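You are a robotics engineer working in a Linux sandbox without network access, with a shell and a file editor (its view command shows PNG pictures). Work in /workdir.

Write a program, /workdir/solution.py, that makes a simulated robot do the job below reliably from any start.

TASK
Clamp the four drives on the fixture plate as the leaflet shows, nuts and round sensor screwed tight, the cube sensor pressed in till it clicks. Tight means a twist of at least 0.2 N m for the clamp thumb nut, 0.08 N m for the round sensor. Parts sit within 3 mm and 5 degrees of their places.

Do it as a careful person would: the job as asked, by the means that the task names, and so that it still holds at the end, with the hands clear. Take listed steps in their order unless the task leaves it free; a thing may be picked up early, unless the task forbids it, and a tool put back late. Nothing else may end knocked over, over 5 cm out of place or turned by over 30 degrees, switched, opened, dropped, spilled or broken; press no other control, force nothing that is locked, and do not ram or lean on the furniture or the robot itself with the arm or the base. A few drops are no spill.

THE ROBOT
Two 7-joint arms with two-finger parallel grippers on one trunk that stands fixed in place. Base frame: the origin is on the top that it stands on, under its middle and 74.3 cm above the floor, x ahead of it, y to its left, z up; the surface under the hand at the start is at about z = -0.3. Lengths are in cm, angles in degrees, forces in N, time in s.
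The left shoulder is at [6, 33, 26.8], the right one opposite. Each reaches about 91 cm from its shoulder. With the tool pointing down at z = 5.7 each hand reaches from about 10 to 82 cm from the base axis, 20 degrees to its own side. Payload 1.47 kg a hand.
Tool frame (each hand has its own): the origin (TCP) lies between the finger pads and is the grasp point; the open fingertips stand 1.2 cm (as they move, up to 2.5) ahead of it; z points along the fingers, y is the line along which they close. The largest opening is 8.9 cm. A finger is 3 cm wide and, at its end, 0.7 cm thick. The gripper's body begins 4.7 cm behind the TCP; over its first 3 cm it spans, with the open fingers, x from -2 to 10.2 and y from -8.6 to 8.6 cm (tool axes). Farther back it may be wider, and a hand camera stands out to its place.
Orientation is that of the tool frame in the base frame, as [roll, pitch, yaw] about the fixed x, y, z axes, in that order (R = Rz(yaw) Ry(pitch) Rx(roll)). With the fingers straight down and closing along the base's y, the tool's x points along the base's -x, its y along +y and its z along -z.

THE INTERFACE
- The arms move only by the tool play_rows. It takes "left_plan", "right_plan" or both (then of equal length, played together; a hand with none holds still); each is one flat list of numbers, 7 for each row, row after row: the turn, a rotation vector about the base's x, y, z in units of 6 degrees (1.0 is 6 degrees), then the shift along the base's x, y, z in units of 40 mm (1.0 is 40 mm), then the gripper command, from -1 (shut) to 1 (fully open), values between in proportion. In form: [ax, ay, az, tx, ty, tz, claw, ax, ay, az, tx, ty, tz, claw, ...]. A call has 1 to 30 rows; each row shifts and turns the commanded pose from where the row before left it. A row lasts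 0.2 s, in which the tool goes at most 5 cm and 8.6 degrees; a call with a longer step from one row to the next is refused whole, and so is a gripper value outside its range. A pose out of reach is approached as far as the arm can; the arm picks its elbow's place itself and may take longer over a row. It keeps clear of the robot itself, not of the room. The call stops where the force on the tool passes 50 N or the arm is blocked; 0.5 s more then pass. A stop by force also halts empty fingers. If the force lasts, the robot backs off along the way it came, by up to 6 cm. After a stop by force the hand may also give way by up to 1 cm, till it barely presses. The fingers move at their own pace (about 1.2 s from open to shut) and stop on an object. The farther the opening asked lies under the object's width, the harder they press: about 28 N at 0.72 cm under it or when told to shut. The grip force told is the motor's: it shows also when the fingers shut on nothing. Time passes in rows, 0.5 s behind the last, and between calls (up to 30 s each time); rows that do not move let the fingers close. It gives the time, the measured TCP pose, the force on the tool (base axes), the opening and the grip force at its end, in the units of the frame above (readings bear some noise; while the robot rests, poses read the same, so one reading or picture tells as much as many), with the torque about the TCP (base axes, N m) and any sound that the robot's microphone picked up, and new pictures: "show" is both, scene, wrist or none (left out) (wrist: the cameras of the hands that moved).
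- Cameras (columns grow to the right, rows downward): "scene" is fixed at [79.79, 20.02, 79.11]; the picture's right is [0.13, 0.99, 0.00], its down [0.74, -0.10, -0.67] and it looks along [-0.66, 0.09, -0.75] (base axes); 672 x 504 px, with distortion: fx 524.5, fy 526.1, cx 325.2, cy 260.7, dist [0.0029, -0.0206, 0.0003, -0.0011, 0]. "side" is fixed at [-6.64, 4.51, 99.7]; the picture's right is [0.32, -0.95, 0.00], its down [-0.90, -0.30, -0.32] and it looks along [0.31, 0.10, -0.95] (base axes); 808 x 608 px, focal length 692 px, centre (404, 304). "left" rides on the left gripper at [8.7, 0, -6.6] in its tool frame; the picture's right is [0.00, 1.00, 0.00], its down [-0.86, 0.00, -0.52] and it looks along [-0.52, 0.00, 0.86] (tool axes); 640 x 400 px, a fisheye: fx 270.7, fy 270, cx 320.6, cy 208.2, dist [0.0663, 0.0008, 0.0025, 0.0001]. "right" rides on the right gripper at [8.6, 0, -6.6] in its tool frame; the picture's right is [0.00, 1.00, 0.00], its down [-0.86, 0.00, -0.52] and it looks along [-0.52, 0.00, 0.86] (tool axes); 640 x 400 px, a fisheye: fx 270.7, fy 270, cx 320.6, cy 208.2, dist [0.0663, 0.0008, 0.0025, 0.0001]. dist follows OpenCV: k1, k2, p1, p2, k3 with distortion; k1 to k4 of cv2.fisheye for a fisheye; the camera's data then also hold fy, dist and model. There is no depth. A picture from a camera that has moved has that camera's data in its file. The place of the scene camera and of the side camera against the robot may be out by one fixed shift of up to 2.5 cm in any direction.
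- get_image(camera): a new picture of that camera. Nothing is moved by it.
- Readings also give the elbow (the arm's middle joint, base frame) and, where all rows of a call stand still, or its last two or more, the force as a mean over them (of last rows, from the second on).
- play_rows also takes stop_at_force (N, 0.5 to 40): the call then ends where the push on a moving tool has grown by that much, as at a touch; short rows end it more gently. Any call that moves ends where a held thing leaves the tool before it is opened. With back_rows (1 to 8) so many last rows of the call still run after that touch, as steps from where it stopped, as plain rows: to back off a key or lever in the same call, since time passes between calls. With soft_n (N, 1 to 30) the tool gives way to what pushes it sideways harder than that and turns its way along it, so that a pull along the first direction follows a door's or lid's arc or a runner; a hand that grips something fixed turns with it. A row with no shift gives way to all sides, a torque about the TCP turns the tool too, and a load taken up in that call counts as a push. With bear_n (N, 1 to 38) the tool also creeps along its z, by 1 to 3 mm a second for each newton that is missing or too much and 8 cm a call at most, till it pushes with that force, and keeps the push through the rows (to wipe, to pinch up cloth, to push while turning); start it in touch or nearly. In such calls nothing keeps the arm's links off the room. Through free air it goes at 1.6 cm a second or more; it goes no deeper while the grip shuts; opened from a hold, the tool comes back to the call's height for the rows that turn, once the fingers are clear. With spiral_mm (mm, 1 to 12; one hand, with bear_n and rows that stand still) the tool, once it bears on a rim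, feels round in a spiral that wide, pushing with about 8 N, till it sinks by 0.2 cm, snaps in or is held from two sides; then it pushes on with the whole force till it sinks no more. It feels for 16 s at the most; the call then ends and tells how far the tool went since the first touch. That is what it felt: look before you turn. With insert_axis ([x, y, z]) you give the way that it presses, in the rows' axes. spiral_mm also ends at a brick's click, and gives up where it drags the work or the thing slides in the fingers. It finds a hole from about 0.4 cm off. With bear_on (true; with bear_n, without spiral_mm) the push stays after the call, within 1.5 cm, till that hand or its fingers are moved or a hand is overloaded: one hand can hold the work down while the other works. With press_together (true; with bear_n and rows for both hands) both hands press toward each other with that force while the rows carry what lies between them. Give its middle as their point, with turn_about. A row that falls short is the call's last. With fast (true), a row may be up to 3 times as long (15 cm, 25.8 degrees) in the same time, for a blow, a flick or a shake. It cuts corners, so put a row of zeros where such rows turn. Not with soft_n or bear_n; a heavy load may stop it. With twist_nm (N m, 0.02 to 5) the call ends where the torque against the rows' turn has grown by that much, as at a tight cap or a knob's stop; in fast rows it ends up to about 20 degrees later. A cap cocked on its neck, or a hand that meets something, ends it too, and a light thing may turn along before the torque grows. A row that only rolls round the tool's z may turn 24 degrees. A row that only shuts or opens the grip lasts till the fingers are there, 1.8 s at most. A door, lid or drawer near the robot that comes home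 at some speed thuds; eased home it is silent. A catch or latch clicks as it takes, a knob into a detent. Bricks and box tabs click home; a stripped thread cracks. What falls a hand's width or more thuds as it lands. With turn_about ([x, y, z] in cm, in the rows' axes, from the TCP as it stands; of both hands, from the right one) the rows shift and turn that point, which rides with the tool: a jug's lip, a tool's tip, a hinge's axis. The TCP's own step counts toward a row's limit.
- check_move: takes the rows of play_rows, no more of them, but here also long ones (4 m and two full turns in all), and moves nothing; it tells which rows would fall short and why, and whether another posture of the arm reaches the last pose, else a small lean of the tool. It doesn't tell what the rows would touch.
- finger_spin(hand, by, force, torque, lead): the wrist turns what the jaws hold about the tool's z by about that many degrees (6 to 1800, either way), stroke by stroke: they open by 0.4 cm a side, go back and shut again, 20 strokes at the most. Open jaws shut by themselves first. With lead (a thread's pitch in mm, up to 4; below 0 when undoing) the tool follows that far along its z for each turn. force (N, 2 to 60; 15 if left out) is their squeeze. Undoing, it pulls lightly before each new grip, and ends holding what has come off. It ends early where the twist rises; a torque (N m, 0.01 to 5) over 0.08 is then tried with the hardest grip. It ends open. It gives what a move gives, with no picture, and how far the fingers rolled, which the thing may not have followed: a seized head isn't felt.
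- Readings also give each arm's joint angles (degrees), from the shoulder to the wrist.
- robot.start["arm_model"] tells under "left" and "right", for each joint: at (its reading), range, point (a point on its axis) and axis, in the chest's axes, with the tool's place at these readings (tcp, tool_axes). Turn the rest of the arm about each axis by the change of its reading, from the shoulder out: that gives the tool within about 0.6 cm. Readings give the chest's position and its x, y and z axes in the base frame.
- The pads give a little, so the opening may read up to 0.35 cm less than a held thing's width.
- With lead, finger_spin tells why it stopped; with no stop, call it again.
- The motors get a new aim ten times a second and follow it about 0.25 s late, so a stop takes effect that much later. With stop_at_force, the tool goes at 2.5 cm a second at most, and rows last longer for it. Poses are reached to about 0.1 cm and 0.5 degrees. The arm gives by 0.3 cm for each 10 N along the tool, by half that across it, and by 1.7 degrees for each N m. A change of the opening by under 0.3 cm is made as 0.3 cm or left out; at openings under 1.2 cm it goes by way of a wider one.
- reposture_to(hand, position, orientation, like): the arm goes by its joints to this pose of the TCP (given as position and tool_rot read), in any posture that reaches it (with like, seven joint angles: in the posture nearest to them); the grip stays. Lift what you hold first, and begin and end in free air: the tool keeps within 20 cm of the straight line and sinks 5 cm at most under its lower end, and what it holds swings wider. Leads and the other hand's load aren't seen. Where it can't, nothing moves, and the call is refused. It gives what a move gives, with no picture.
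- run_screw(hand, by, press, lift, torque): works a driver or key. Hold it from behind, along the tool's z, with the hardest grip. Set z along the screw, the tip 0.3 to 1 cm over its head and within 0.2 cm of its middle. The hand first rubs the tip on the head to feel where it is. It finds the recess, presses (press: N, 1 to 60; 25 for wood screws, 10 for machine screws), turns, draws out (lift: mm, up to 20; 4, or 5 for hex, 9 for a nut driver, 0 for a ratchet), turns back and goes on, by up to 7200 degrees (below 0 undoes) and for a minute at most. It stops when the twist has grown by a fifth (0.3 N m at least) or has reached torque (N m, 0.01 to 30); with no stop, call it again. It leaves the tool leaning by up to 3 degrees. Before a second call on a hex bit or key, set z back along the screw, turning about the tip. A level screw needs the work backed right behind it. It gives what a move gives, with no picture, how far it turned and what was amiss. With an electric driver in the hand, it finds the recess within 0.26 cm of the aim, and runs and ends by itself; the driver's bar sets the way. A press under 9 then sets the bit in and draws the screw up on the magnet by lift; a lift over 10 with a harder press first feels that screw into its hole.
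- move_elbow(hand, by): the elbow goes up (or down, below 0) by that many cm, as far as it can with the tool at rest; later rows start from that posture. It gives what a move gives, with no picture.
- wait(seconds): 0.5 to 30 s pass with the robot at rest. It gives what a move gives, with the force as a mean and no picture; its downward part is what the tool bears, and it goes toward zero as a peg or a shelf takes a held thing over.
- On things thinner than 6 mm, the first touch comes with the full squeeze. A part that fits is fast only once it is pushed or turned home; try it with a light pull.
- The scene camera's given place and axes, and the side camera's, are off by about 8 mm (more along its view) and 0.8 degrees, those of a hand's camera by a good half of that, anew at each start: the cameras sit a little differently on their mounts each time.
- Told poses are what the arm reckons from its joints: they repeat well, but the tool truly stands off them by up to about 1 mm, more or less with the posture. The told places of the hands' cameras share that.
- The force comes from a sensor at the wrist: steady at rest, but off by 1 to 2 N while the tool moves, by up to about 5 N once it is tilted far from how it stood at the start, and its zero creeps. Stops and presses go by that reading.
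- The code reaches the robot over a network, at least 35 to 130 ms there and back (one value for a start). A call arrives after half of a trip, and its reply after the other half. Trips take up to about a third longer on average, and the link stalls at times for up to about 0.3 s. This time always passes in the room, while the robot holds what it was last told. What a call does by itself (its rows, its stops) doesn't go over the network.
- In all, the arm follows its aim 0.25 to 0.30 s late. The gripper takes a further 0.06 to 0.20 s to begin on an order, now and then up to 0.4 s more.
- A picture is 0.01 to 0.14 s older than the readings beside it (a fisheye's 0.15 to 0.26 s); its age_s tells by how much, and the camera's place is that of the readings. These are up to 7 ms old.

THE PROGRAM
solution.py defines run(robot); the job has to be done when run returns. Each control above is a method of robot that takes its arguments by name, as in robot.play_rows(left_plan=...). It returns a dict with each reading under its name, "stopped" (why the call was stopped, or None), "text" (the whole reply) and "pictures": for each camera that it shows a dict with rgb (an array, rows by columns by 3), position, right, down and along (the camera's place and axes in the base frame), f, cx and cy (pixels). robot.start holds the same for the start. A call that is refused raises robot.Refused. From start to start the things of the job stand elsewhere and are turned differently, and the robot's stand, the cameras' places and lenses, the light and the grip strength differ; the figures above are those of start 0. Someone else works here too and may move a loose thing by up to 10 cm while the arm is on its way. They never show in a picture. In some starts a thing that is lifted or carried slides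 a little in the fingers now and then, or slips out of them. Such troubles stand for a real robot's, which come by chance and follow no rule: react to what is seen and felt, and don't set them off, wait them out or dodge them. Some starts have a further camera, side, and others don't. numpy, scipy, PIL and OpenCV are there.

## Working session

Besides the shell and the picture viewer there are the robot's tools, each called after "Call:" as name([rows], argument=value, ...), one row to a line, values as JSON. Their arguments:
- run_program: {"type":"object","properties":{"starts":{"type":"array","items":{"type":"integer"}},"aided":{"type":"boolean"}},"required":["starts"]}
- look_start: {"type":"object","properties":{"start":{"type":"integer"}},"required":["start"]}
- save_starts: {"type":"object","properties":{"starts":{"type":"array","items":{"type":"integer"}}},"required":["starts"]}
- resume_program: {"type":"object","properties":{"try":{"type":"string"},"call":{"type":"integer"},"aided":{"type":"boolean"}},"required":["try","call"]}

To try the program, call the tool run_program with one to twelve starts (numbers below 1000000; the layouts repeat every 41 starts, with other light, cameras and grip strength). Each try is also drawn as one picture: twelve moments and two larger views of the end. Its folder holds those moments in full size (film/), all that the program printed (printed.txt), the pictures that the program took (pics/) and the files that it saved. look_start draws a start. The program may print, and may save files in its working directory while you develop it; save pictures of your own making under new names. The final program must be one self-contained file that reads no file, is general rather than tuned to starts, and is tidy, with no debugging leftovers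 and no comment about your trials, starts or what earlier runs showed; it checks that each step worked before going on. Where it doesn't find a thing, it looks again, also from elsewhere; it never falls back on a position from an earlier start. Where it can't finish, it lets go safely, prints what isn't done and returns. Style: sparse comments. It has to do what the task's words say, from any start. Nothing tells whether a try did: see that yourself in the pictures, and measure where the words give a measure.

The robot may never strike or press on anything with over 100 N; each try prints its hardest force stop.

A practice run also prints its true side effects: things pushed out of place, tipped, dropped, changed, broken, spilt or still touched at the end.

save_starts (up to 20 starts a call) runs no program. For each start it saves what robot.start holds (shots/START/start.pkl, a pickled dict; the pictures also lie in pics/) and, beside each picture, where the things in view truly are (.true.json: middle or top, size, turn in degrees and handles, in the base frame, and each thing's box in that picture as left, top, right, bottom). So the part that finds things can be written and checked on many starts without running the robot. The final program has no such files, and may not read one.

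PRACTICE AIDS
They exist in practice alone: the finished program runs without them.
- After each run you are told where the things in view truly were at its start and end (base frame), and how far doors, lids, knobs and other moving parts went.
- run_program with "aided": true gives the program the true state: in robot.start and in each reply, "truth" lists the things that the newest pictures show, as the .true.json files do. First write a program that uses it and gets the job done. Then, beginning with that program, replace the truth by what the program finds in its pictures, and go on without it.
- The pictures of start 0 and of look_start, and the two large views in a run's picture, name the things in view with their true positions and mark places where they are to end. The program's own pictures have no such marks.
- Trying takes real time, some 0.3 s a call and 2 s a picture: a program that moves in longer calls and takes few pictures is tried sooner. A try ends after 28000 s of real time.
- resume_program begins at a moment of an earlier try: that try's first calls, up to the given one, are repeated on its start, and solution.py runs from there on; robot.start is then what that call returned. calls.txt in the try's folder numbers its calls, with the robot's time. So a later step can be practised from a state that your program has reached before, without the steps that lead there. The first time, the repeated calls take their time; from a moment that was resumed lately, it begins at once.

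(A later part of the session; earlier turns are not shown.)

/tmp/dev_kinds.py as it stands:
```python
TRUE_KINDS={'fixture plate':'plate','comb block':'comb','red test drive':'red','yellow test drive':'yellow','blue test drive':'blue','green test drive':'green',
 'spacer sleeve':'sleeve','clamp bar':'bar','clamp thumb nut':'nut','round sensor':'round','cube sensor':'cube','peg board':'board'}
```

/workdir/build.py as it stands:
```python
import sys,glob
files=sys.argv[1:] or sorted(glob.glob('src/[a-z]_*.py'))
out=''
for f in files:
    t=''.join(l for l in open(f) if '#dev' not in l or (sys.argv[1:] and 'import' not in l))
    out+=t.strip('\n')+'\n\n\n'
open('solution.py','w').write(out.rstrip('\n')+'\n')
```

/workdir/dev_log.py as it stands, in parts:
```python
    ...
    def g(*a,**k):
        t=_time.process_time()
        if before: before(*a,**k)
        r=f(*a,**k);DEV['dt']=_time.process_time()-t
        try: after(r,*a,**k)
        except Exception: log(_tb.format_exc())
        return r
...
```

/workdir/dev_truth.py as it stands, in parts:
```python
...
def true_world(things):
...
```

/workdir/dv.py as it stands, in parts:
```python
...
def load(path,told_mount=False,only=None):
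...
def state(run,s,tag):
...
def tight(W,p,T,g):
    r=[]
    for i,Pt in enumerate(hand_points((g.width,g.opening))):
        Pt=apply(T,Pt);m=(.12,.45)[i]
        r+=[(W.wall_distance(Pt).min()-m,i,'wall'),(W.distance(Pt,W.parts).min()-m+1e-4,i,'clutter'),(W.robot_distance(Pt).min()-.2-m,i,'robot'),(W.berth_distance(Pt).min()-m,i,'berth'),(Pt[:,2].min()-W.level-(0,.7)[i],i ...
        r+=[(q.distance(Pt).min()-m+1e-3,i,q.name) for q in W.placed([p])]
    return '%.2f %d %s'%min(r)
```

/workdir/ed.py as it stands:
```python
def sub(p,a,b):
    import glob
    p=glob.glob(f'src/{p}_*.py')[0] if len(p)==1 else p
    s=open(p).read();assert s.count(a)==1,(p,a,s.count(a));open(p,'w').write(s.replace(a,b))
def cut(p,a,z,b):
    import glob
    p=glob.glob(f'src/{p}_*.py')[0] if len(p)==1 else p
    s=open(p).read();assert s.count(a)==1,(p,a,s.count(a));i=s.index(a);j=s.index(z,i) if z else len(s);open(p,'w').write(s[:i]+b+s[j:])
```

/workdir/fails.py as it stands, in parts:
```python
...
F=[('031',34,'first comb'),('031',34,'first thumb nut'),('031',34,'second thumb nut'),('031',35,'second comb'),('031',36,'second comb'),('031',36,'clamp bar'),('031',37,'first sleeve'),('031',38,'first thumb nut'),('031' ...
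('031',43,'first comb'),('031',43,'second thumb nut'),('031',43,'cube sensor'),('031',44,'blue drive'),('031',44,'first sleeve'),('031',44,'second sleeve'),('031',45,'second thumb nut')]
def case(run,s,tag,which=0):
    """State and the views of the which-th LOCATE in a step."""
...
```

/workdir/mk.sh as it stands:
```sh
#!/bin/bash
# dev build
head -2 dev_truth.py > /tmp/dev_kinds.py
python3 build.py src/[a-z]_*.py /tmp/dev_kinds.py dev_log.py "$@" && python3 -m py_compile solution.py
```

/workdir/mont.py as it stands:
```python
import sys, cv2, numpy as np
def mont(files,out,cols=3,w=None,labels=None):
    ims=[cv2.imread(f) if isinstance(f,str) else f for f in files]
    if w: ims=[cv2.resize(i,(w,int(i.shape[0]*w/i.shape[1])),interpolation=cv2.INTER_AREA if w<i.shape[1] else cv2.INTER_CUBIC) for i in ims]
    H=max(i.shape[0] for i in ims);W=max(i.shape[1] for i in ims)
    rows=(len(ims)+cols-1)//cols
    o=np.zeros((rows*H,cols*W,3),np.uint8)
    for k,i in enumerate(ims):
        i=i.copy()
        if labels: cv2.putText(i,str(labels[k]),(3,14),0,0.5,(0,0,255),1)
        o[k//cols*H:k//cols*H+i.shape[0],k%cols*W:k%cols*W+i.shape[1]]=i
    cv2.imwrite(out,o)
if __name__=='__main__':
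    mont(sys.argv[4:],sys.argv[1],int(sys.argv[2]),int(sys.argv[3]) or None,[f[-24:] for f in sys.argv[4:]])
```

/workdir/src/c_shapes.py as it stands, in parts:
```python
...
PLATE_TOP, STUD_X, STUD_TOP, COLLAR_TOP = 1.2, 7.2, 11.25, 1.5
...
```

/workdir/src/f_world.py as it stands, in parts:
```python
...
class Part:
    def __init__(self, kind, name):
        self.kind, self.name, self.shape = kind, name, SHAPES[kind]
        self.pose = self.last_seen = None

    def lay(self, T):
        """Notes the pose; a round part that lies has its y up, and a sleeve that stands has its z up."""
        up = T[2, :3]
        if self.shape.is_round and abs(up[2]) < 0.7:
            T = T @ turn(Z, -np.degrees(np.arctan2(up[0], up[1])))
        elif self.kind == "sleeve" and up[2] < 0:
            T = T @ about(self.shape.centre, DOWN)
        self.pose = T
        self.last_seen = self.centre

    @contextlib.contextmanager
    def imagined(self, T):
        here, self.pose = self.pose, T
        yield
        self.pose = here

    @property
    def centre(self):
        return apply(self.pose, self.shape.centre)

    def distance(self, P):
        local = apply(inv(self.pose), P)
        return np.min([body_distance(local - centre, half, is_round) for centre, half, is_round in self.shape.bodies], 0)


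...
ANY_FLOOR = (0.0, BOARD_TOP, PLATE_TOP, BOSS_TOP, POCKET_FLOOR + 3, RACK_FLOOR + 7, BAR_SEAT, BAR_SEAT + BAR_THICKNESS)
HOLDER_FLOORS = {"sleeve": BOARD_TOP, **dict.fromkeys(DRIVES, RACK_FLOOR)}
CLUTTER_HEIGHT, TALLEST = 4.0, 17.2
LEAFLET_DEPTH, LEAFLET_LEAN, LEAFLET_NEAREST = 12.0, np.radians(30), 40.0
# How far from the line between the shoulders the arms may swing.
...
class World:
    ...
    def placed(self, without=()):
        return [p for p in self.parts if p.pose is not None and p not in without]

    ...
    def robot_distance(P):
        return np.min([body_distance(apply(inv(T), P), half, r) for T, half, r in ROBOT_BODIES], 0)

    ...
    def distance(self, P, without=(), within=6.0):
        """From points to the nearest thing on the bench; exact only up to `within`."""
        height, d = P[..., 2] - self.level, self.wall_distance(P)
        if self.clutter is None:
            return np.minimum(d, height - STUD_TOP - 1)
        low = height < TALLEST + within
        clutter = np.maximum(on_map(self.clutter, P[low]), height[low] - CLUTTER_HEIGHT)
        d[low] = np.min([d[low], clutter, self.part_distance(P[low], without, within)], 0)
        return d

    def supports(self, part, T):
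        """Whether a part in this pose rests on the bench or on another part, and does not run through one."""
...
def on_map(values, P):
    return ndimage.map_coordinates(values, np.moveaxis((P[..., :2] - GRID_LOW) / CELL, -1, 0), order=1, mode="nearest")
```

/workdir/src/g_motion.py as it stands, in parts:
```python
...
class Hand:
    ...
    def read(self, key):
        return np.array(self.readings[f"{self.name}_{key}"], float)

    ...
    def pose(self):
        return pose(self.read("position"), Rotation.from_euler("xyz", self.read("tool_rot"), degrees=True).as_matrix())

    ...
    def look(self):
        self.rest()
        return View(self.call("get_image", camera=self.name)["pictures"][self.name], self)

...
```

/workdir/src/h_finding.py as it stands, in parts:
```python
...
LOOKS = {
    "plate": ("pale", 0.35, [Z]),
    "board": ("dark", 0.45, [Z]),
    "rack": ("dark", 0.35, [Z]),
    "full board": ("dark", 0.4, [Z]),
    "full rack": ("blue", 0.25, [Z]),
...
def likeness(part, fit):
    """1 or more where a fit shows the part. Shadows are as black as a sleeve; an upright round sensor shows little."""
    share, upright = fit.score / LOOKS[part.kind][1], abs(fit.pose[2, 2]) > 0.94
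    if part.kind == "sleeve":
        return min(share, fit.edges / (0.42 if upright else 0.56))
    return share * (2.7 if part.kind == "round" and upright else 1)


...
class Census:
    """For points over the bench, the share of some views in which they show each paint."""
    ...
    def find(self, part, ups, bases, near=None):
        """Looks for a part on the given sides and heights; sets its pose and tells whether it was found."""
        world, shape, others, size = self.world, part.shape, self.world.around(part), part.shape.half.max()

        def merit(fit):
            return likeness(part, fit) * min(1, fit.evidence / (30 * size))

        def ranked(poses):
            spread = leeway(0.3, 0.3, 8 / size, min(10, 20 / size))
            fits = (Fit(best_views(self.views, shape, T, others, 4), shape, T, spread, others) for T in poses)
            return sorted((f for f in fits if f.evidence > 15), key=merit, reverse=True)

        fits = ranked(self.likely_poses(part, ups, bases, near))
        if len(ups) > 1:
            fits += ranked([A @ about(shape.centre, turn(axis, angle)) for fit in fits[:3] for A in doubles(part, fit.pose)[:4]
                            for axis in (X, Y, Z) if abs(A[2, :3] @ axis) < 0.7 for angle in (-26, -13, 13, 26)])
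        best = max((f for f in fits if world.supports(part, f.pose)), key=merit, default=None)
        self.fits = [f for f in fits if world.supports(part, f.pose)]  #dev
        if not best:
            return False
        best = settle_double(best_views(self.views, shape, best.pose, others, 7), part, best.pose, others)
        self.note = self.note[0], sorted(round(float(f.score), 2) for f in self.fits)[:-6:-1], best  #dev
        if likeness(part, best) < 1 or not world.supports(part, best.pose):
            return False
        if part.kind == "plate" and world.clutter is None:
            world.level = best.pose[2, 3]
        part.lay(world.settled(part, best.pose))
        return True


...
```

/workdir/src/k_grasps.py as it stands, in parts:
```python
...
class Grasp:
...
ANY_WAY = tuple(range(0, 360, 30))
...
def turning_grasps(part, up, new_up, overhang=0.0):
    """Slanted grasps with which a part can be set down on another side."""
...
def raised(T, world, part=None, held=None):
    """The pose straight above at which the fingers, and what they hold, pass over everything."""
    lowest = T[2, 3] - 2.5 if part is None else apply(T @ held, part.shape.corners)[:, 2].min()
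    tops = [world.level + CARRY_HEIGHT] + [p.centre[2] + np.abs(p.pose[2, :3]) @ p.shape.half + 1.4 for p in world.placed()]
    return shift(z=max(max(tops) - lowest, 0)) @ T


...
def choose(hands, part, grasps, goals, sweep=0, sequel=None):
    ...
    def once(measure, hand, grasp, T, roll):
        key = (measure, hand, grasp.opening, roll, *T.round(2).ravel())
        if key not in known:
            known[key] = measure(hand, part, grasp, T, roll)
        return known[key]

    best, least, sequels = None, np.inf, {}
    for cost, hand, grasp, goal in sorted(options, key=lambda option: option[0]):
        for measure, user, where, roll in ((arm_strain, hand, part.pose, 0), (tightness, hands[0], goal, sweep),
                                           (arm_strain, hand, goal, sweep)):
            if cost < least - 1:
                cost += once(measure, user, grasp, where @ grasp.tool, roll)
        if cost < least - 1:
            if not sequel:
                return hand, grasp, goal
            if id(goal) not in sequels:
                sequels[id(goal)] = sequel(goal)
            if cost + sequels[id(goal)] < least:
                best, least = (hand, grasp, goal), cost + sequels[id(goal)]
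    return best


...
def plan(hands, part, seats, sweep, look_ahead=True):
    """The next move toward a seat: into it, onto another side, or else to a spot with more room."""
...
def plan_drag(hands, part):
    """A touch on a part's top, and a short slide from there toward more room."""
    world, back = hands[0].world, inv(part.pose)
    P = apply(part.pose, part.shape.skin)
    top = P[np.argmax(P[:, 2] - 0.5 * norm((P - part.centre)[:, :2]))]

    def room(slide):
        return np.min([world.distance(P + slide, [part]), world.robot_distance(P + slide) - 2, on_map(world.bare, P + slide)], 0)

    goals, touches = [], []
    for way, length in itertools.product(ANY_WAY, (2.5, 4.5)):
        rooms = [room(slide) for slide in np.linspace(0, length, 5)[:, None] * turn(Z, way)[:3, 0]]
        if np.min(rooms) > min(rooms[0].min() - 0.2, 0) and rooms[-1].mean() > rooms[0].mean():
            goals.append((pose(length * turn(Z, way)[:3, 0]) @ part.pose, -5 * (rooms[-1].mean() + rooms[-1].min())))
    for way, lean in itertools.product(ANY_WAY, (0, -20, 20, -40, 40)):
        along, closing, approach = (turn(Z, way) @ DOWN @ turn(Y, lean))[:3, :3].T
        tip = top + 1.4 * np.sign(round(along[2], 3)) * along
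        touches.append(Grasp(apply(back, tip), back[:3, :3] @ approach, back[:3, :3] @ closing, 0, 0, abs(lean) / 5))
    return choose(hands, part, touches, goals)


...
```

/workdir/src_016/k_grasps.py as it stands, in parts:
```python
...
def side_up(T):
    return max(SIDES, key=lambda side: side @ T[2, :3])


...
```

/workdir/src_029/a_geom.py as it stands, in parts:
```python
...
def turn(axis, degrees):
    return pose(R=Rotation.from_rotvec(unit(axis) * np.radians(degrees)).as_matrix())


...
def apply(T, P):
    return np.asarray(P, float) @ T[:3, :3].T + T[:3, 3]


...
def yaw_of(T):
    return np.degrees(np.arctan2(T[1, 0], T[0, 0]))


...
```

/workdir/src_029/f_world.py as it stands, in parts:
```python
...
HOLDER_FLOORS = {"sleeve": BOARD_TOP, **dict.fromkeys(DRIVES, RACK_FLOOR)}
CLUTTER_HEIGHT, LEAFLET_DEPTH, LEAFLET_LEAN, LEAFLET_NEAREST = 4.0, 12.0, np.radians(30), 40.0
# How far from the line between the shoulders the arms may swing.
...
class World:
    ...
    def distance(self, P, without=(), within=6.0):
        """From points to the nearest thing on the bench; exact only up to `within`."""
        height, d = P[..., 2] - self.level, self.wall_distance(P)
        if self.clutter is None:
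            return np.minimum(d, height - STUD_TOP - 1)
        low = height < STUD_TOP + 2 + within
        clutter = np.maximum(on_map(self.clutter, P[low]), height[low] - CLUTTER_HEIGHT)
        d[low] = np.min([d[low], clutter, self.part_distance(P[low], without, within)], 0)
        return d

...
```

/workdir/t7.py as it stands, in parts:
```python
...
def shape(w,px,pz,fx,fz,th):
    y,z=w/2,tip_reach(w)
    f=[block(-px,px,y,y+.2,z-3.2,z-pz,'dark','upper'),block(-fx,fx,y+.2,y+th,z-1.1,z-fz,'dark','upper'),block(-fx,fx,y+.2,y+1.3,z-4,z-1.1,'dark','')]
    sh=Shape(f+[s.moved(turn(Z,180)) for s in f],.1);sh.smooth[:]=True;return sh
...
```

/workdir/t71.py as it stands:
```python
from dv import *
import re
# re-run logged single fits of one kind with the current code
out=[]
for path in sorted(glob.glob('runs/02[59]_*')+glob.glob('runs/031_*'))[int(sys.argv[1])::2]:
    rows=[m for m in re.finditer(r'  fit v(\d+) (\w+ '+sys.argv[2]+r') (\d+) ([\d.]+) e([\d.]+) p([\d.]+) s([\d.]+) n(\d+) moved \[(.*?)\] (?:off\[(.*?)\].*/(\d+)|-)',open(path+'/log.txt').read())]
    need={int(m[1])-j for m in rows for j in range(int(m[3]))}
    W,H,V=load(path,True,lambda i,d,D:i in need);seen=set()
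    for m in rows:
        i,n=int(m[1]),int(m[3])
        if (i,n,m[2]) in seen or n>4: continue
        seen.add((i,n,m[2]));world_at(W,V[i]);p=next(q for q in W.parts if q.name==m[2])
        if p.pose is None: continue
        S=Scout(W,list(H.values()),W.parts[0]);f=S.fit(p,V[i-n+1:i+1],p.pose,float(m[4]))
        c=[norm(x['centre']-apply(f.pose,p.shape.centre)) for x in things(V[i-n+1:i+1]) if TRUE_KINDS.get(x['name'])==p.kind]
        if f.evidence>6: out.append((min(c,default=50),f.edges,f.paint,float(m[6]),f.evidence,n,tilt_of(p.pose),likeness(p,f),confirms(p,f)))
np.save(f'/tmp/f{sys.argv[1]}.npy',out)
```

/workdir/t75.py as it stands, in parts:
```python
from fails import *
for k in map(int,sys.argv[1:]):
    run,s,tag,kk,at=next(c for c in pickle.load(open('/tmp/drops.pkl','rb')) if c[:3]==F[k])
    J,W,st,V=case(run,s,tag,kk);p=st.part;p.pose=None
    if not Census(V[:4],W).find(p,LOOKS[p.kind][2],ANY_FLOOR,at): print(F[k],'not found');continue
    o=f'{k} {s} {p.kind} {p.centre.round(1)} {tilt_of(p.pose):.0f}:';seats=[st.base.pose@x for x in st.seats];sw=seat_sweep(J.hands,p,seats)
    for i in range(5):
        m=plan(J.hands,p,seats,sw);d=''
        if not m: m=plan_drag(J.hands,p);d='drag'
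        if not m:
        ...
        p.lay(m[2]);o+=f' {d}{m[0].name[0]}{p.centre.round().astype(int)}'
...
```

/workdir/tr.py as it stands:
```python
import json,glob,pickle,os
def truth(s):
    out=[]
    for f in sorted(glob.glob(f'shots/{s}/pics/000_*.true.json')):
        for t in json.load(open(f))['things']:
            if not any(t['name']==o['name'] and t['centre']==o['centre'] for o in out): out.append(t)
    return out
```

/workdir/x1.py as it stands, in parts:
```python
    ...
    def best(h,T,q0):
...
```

```bash
cd /workdir && grep -B2 -m2 "fingertips do not meet the second thumb" runs/031_start34/log.txt | sed 's/ T\[[^]]*\]//' | cut -c1-170; cat > /tmp/e.py <<'E'
from ed import *
sub('h','''        if likeness(part, best) < 1 or not world.supports(part, best.pose):
            return False
''','''        if likeness(part, best) < 1 or not world.supports(part, best.pose):
            # The likeliest place on the whole bench is worth a closer look.
            if near is None and likeness(part, best) > 0.6:
                part.last_seen = apply(best.pose, shape.centre)
            return False
''')
E
PYTHONPATH=. python3 /tmp/e.py; cat > /tmp/t.py <<'E'
from fails import *
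run,s,tag,kk,at=next(c for c in pickle.load(open('/tmp/drops.pkl','rb')) if c[:3]==F[4])
J,W,st,V=case(run,s,tag,kk);p=st.part;p.pose=None;Census(V[:4],W).find(p,LOOKS[p.kind][2],ANY_FLOOR,at)
P=apply(p.pose,p.shape.skin);print(p.pose[:3,0])
def room(slide): return np.min([W.distance(P + slide, [p]), W.robot_distance(P + slide) - 2, on_map(W.bare, P + slide)], 0)
print(room(0).min(),room(0).mean(),[(w,round(float(room(4.5*turn(Z,w)[:3,0]).min()),1),round(float(room(4.5*turn(Z,w)[:3,0]).mean()),1)) for w in ANY_WAY])
E
export OMP_NUM_THREADS=1; PYTHONPATH=. python3 /tmp/t.py;  python3 t71.py 0 comb & python3 t71.py 1 comb; wait; python3 - <<'E'
import numpy as np
np.set_printoptions(suppress=True,precision=2,linewidth=200)
o=np.r_[np.load('/tmp/f0.npy'),np.load('/tmp/f1.npy')];g=o[o[:,0]<.5];print(len(g),np.percentile(g[:,1:4],[0,2,10,50],axis=0).T);print(g[g[:,-1]==0]); print(g[np.argsort(g[:,2])[:3]])
E
```

```text
   #862 1589.2 l repost  p[29.23,7.1,16.31] r[-179.9,40.1,-0.1] F[0.4,-1.1,-0.1] w0.0/22.6 q[-4,10,39,121,16,85,30] d1 
   #864 1591.8 l play_r18 {stop_at_force: 5.0} p[29.24,7.12,12.38] r[-179.9,40.1,0.1] F[0.4,-1.2,-0.1] w0.0/22.3  stopped in row 10 (left hand): the force on the tool cha
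TROUBLE the fingertips do not meet the second thumb nut
--
   #880 1619.0 l repost  p[29.31,7.1,16.32] r[-179.9,39.8,-0.1] F[0.2,-0.9,0.0] w0.0/22.8 q[47,8,-14,121,22,87,24] d2 
   #882 1621.7 l play_r18 {stop_at_force: 5.0} p[29.37,7.15,12.23] r[-179.9,39.8,0.0] F[1.2,-0.8,0.4] w0.0/22.8  stopped in row 10 (left hand): the force on the tool chan
TROUBLE the fingertips do not meet the second thumb nut
399 [[0.29 0.4  0.55 0.66]
 [0.61 0.78 0.86 0.95]
 [0.83 0.92 0.94 0.98]]
[[  0.07   0.31   0.89   0.98 133.91   1.    90.     0.78   0.  ]
 [  0.19   0.3    0.92   0.99 132.96   1.    90.02   0.78   0.  ]
 [  0.08   0.31   0.86   0.97 132.89   1.    89.62   0.75   0.  ]
 [  0.19   0.3    0.92   0.98 132.35   1.    89.95   0.79   0.  ]
 [  0.1    0.31   0.86   0.98 133.6    1.    89.59   0.76   0.  ]
 [  0.2    0.29   0.91   0.98 132.11   1.    89.92   0.77   0.  ]
 [  0.32   0.37   0.92   0.96 159.45   1.    90.     0.98   0.  ]
 [  0.1    0.36   0.85   0.97 116.97   1.    90.     0.88   0.  ]]
[[  0.07   0.63   0.61   0.88 353.07   2.    90.     1.1    1.  ]
 [  0.04   0.59   0.7    0.88 197.7    1.    90.     1.18   1.  ]
 [  0.2    0.5    0.73   0.96 225.71   2.    90.     1.04   1.  ]]Traceback (most recent call last):
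  File "/tmp/t.py", line 1, in <module>
    from fails import *
  File "/workdir/fails.py", line 1, in <module>
    from dv import *
  File "/workdir/dv.py", line 3, in <module>
    globals().update({k:v for k,v in importlib.import_module(sorted(os.path.basename(f)[:-3] for f in glob.glob('src/[a-z]_*.py'))[-1]).__dict__.items() if not k.startswith('__')})
                                     ~~~~~~~~~~~~~~~~~~~~~~~^^^^^^^^^^^^^^^^^^^^^^^^^^^^^^^^^^^^^^^^^^^^^^^^^^^^^^^^^^^^^^^^^^^^^^^^^^^
    return _bootstrap._gcd_import(name[level:], package, level)
           ~~~~~~~~~~~~~~~~~~~~~~^^^^^^^^^^^^^^^^^^^^^^^^^^^^^^
  File "/workdir/src/n_job.py", line 1, in <module>
    from m_looking import *  #dev
    ^^^^^^^^^^^^^^^^^^^^^^^
  File "/workdir/src/m_looking.py", line 1, in <module>
    from k_grasps import *  #dev
    ^^^^^^^^^^^^^^^^^^^^^^
  File "/workdir/src/k_grasps.py", line 1, in <module>
    from h_finding import *  #dev
    ^^^^^^^^^^^^^^^^^^^^^^^
  File "/workdir/src/h_finding.py", line 1, in <module>
    from g_motion import *  #dev
    ^^^^^^^^^^^^^^^^^^^^^^
  File "/workdir/src/g_motion.py", line 1, in <module>
    from f_world import *  #dev
    ^^^^^^^^^^^^^^^^^^^^^
  File "/workdir/src/f_world.py", line 1, in <module>
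    from d_vision import *  #dev
    ^^^^^^^^^^^^^^^^^^^^^^
  File "/workdir/src/d_vision.py", line 1, in <module>
    from c_shapes import *  #dev
    ^^^^^^^^^^^^^^^^^^^^^^
  File "/workdir/src/c_shapes.py", line 1, in <module>
    from b_arm import *  #dev
    ^^^^^^^^^^^^^^^^^^^
  File "/workdir/src/b_arm.py", line 1, in <module>
    from a_geom import *  #dev
    ^^^^^^^^^^^^^^^^^^^^
  File "/workdir/src/a_geom.py", line 10, in <module>
    import cv2
ModuleNotFoundError: No module named 'cv2'
```

```bash
cd /workdir && cp /tmp/t.py t76.py && OMP_NUM_THREADS=1 python3 t76.py
```

```text
[-0.314 -0.949 -0.   ]
0.1717467035233966 1.697351675337745 [(0, -0.8, 0.5), (30, -0.7, 0.3), (60, -0.7, 1.1), (90, -0.5, 1.3), (120, -0.8, 0.2), (150, -0.8, -0.1), (180, -0.8, -0.0), (210, -0.8, 0.5), (240, -0.3, 1.8), (270, -0.3, 2.2), (300, -0.6, 1.6), (330, -0.6, 1.2)]
```

```bash
cd /workdir && cat > /tmp/e.py <<'E'
from ed import *
sub('k','''    for way, length in itertools.product(ANY_WAY, (2.5, 4.5)):''','''    for way, length in itertools.product(yaw_of(part.pose) + np.arange(0, 360, 15), (2.5, 4.5)):''')
E
PYTHONPATH=. python3 /tmp/e.py; export OMP_NUM_THREADS=1; python3 t75.py 4 1 7; cat t37.py | head -40; (python3 t37.py 8 17 27 33 > /tmp/o1 2>&1 &); timeout 500 python3 t37.py 0 5 12 22 | cut -c1-200; cat /tmp/o1 | cut -c1-200
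```

```text
4 36 comb [36.8  9.1 -0. ] 90: dragl[35  5  0] l[46 -1  0] l[46 -1  4] r[46 -1  0] l[25  8  2] seat
1 34 nut [15.1 34.   0.8] 180: NONE ['-0.61 1 yellow drive', '-0.61 1 yellow drive']
7 38 nut [5.9 3.3 0.4] 90: NONE ['-0.55 0 robot', '-0.55 0 robot']
# kinematic dry run: tour + all moves with routes
from dv import *
N=dict(legs=0,deg=0)
def setq(h,q):
    T=h.arm.forward(q);R=h.readings
    R[h.name+'_joint angles']=q;R[h.name+'_position']=T[:3,3];R[h.name+'_tool_rot']=Rotation.from_matrix(T[:3,:3]).as_euler('xyz',degrees=True)
def call(self,c,**a):
    if c=='reposture_to': N['legs']+=1;N['deg']+=np.abs(self.joints-a['like']).max();setq(self,np.array(a['like']))
    return dict(text='',stopped=None)
Hand.call=call;Scout.open_look=staticmethod(lambda h:1)
out=[];_i=Trouble.__init__
Trouble.__init__=lambda self,*a:out.append('!!'+a[0][4:30])
for s in map(int,sys.argv[1:]):
    rb=Rb();rb.start=pickle.load(open(f'shots/{s}/start.pkl','rb'));J=Job(rb);out.clear();N.update(legs=0,deg=0);t0=time.time()
    out.append('tour %d/%d'%(len(J.scout.tour()),N['legs']))
    W=true_world(tr.truth(s));H=J.hands;J.scout.world=W
    for h in H: h.world=W;h.readings[h.name+'_gripper_width']=3
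    P={p.name:p for p in W.parts};n={}
    for st in leaflet_steps(P['plate1']):
        k=st.part.kind;n[k]=n.get(k,0)+1;name=k+str(n[k])
        if name not in P: continue
        for h in H: h.shunned=[]
        p=P[name];p.lay(p.pose);base=P['plate1'].pose@(shift(z=9.1) if k=='cube' else np.eye(4));S=[base@a for a in st.seats];o=name[:2]+':'
        for i in range(5):
            sw=seat_sweep(H,p,S);b=sw is not None and plan(H,p,S,sw)
            if not b: o+='NONE';p.lay(S[0]);break
            h,g,goal=b;o+=h.name[0];H.sort(key=lambda x:x is not h);here=p.pose
            try:
                T=p.pose@g.tool;h.travel([raised(T,W,p,inv(g.tool)),T]);h.load,h.held,h.load_width,p.pose=p,inv(g.tool),0,None
                T=goal@g.tool;h.travel([raised(T,W,p,inv(g.tool)),T]+swings(T,1.3*sw*any(goal is T for T in S))[::6])
            except NoWay: goal=here
            h.load=None;p.lay(goal)
            if any(goal is T for T in S): break
        if len(o)>4+(k in('round','cube')): out.append(o)
    for h in H:
        with contextlib.suppress(NoWay): h.park()
    print(s,' '.join(out),'legs %d deg %d'%(N['legs'],N['deg']),round(time.time()-t0),flush=True)
Still running in the background as job /tmp/bash_jobs.1000/12f382b67502 (pid 12408).
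```

```bash
cd /workdir && tail -8 /tmp/bash_jobs.1000/12f382b67502/stdout; ./mk.sh
```

```text
            if any(goal is T for T in S): break
        if len(o)>4+(k in('round','cube')): out.append(o)
    for h in H:
        with contextlib.suppress(NoWay): h.park()
    print(s,' '.join(out),'legs %d deg %d'%(N['legs'],N['deg']),round(time.time()-t0),flush=True)
0 tour 11/16 legs 75 deg 5389 55
5 tour 11/16 nu:NONE cu:NONE legs 53 deg 3555 20
12 tour 11/16 ro:lrr legs 75 deg 4762 177
```

```bash
cd /workdir && cat /tmp/o1; ps aux | grep "python3 t" | cut -c1-150 | head -3; free -m | head -2; OMP_NUM_THREADS=1 timeout 200 python3 -X faulthandler -c "
import faulthandler,sys;faulthandler.dump_traceback_later(150,exit=True);sys.argv=['t37.py','22'];exec(open('t37.py').read())" 2>&1 | cut -c1-120 | head -20
```

```text
agent    12465  0.0  0.0   4320  2664 ?        S    09:50   0:00 grep python3 t
               total        used        free      shared  buff/cache   available
Mem:            3984         485        3348          13         396        3499
Timeout (0:02:30)!
Thread 0x00007fe4998ca780 (most recent call first):
  File "/workdir/src/b_arm.py", line 53 in frames
  File "/workdir/src/b_arm.py", line 105 in follow
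  File "/workdir/src/g_motion.py", line 181 in postures
  File "/workdir/src/k_grasps.py", line 108 in arm_strain
  File "/workdir/src/k_grasps.py", line 137 in once
  File "/workdir/src/k_grasps.py", line 145 in choose
  File "/workdir/src/k_grasps.py", line 204 in <genexpr>
  File "/workdir/src/k_grasps.py", line 204 in plan
  File "<string>", line 25 in <module>
  File "<string>", line 2 in <module>
```

```bash
cd /workdir && cat > t77.py <<'E'
from dv import *
import k_grasps
c0=k_grasps.choose;D=[0]
def ch(h,p,g,goals,sw=0,seq=None):
    g=list(g);t=time.time();D[0]+=1
    if D[0]==1: print('start',p.name,len(g),len(goals),flush=True)
    r=c0(h,p,g,goals,sw,seq);D[0]-=1
    if not D[0]: print('  end',bool(r),round(time.time()-t),flush=True)
    return r
k_grasps.choose=ch
exec(open('t37.py').read())
E
export OMP_NUM_THREADS=1; timeout 60 python3 t77.py 22 | tail -4 & timeout 60 python3 t77.py 8 | tail -4; wait; grep -h "PLAN round" runs/029_start{22,8}/log.txt | cut -c1-130
```

```text
start round1 4 96
  end False 0
start round1 240 95
start round1 4 96
  end False 0
start round1 240 94
PLAN round sensor sweep 45 ('left', 'cost 0.0', 'open 3.06', 'bench', array([37.2 , -1.2 , -0.44])) 1s
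PLAN round sensor sweep 45 ('right', 'cost 0.0', 'open 2.80', 'seat', array([11.43,  9.17,  1.96])) 1s
PLAN round sensor sweep 45 ('left', 'cost 0.0', 'open 2.76', 'bench', array([ 41.65, -14.4 ,   0.55])) 2s
PLAN round sensor sweep 45 ('left', 'cost 0.0', 'open 2.76', 'bench', array([ 43.2 , -12.85,   0.55])) 1s
PLAN round sensor sweep 45 ('right', 'cost 0.0', 'open 3.06', 'bench', array([ 49.2 , -15.6 ,  -0.26])) 1s
PLAN round sensor sweep 45 ('right', 'cost 1.5', 'open 3.06', 'bench', array([42.  , -9.6 , -0.26])) 1s
PLAN round sensor sweep 45 ('left', 'cost 0.0', 'open 2.80', 'seat', array([18.15, 23.46,  2.14])) 1s
```

```bash
cd /workdir && cat > t78.py <<'E'
from dv import *
import cProfile,pstats,signal
for s in (8,22):
    J,W,st=state('029',s,'round sensor');p=st.part;seats=[st.base.pose@x for x in st.seats];t=time.time();m=plan(J.hands,p,seats,45);print(s,m and m[1].opening,time.time()-t)
W=true_world(tr.truth(22));print([(p.name,round(float(p.centre[2] + np.abs(p.pose[2, :3]) @ p.shape.half),1)) for p in W.parts]);print(W.level,p.pose.round(1),[q.pose.round(1) for q in W.parts if q.kind=='round'])
E
OMP_NUM_THREADS=1 timeout 200 python3 t78.py
```

```text
(no output)
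```

```bash
cd /workdir && cat > t78.py <<'E'
from dv import *
import k_grasps
J,W,st=state('029',int(sys.argv[1]),'round sensor');p=st.part;seats=[st.base.pose@x for x in st.seats]
print([(p.name[:8],round(float(p.centre[2] + np.abs(p.pose[2, :3]) @ p.shape.half),1)) for p in W.placed()][:3],raised(p.pose,W)[2,3])
c0=k_grasps.choose
def ch(h,p,g,goals,sw=0,seq=None):
    g=list(g);t=time.time();r=c0(h,p,g,goals,sw,seq);print(len(g),len(goals),bool(r),round(time.time()-t,1),end='; ',flush=True);return r
k_grasps.choose=ch
up=side_up(p.pose);print([tight(W,p,p.pose@g.tool,g) for g in turning_grasps(p,up,Z)],flush=True)
t=time.time();m=plan(J.hands,p,seats,45);print(m and m[1].opening,time.time()-t)
E
export OMP_NUM_THREADS=1; timeout 40 python3 t78.py 8 | cut -c1-400; echo; timeout 40 python3 t78.py 22 | cut -c1-400; diff <(sed -n '/^def choose/,/^def next_sides/p' src_029/k_grasps.py) <(sed -n '/^def choose/,/^def next_sides/p' src/k_grasps.py)
```

```text
[('fixture ', 11.0), ('round se', 1.5), ('first co', 2.7)] 16.241471425890047
['-0.65 1 wall', '-0.65 1 wall', '-0.65 1 wall', '-0.65 1 wall']
4 96 False 0.0; 4 96 False 0.0; 4 96 False 0.0; 4 96 False 0.0; 4 96 True 0.1; 4 96 False 0.0; 4 96 True 0.1; 

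[('fixture ', 10.8), ('round se', 1.3), ('first co', 2.6)] 16.056683214779444
['0.35 0 table', '0.35 0 table', '0.38 0 table', '-0.65 1 wall']
12 36 True 0.1; 4 96 True 1.2; 3.06 1.2194571495056152
```

```bash
cd /workdir && cat > /tmp/e.py <<'E'
from ed import *
cut('k','''        for measure, user, where, roll in (''','''            if not sequel:''','''        later = sequels.get(id(goal), 0)
        for measure, user, where, roll in ((arm_strain, hand, part.pose, 0), (tightness, hands[0], goal, sweep),
                                           (arm_strain, hand, goal, sweep)):
            if cost + later < least - 1:
                cost += once(measure, user, grasp, where @ grasp.tool, roll)
        if cost + later < least - 1:
''')
E
PYTHONPATH=. python3 /tmp/e.py; export OMP_NUM_THREADS=1; timeout 100 python3 t78.py 8 | cut -c1-400 | tail -1;  timeout 400 python3 t37.py 8 17 27 33 > /tmp/o1 2>&1 & timeout 400 python3 t37.py 12 22 34 36 | cut -c1-200; wait; cat /tmp/o1 | cut -c1-200; ./mk.sh
```

```text
4 96 False 0.0; 4 96 False 0.0; 4 96 False 0.0; 4 96 False 0.0; 4 96 True 0.1; 4 96 False 0.0; 4 96 True 0.1; 
12 tour 11/16 ro:lrr legs 75 deg 4762 273
17 tour 11/16 ro:lrr co:rr nu:ll legs 91 deg 5890 535
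```

```bash
cd /workdir && cat > t79.py <<'E'
from dv import *
import k_grasps,collections
J,W,st=state('029',int(sys.argv[1]),'round sensor');p=st.part;seats=[st.base.pose@x for x in st.seats]
N=collections.Counter();T=collections.Counter();t0=time.time();vals=[]
def wrapf(n):
    f=getattr(k_grasps,n)
    def g(*a):
        t=time.time();r=f(*a);N[n]+=1;T[n]+=time.time()-t
        if n=='arm_strain': vals.append((a[0].name[0],round(a[2].cost),round(float(r),0),a[3][:2,3].round().tolist()))
        if time.time()-t0>15: print(N,T,vals[:6],vals[-6:]);os._exit(0)
        return r
    setattr(k_grasps,n,g)
for n in('arm_strain','tightness','bench_goals'): wrapf(n)
m=plan(J.hands,p,seats,45);print(m and m[1].opening,time.time()-t0)
E
OMP_NUM_THREADS=1 python3 -u t79.py 8
```

```text
Counter({'arm_strain': 745, 'tightness': 687, 'bench_goals': 8}) Counter({'arm_strain': 12.373998165130615, 'tightness': 1.4738214015960693, 'bench_goals': 0.47490739822387695}) [('l', 0, 17.0, [44.0, 2.0]), ('l', 0, 17.0, [42.0, 1.0]), ('l', 0, 17.0, [42.0, 1.0]), ('l', 0, 17.0, [42.0, 1.0]), ('l', 0, 17.0, [42.0, 1.0]), ('l', 2, 17.0, [43.0, 2.0])] [('r', 2, 17.0, [40.0, -19.0]), ('r', 2, 17.0, [39.0, -17.0]), ('r', 2, 17.0, [40.0, -18.0]), ('l', 3, 17.0, [44.0, 2.0]), ('l', 3, 17.0, [42.0, 1.0]), ('l', 3, 17.0, [44.0, 2.0])]
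```

```bash
cd /workdir && cat > /tmp/e.py <<'E'
from ed import *
sub('f','low = height < TALLEST + within','low = height < STUD_TOP + 2 + within')
sub('f','''CLUTTER_HEIGHT, TALLEST = 4.0, 17.2
LEAFLET_DEPTH, LEAFLET_LEAN, LEAFLET_NEAREST = 12.0,''','''CLUTTER_HEIGHT, LEAFLET_DEPTH, LEAFLET_LEAN, LEAFLET_NEAREST = 4.0, 12.0,''')
sub('f','''without, within)], 0)
        return d
''','''without, within)], 0)
        return np.min([d] + [p.distance(P) for p in self.placed(without) if p.top > self.level + STUD_TOP + 2], 0)
''')
sub('f','''    def distance(self, P):
        local''','''    @property
    def top(self):
        return self.pose[2, 3] + self.pose[2, :3] @ self.shape.centre + np.abs(self.pose[2, :3]) @ self.shape.half

    def distance(self, P):
        local''')
sub('k','[p.centre[2] + np.abs(p.pose[2, :3]) @ p.shape.half + 1.4 for','[p.top + 1.4 for')
E
PYTHONPATH=. python3 /tmp/e.py; export OMP_NUM_THREADS=1;python3 -u t79.py 8 | cut -c1-300;  timeout 400 python3 t37.py 8 17 27 33 > /tmp/o3 2>&1 & timeout 400 python3 t37.py 12 22 34 36 | cut -c1-200; wait; cat /tmp/o3 | cut -c1-200; ./mk.sh
```

```text
2.7600000000000002 1.4404959678649902
12 tour 11/16 ro:rrr legs 68 deg 4625 71
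22 tour 11/16 ro:llr nu:ll legs 89 deg 6244 49
34 tour 11/16 ro:rll nu:rr cu:llr legs 93 deg 4955 64
36 tour 11/16 cu:lll legs 85 deg 5504 45
8 tour 11/16 ro:lrl nu:rr cu:lll legs 106 deg 6097 51
17 tour 11/16 ro:lrr co:lr nu:ll legs 93 deg 5649 49
27 tour 11/16 ro:lrr nu:ll legs 90 deg 6674 40
33 tour 11/16 ro:llr legs 71 deg 5699 44
```

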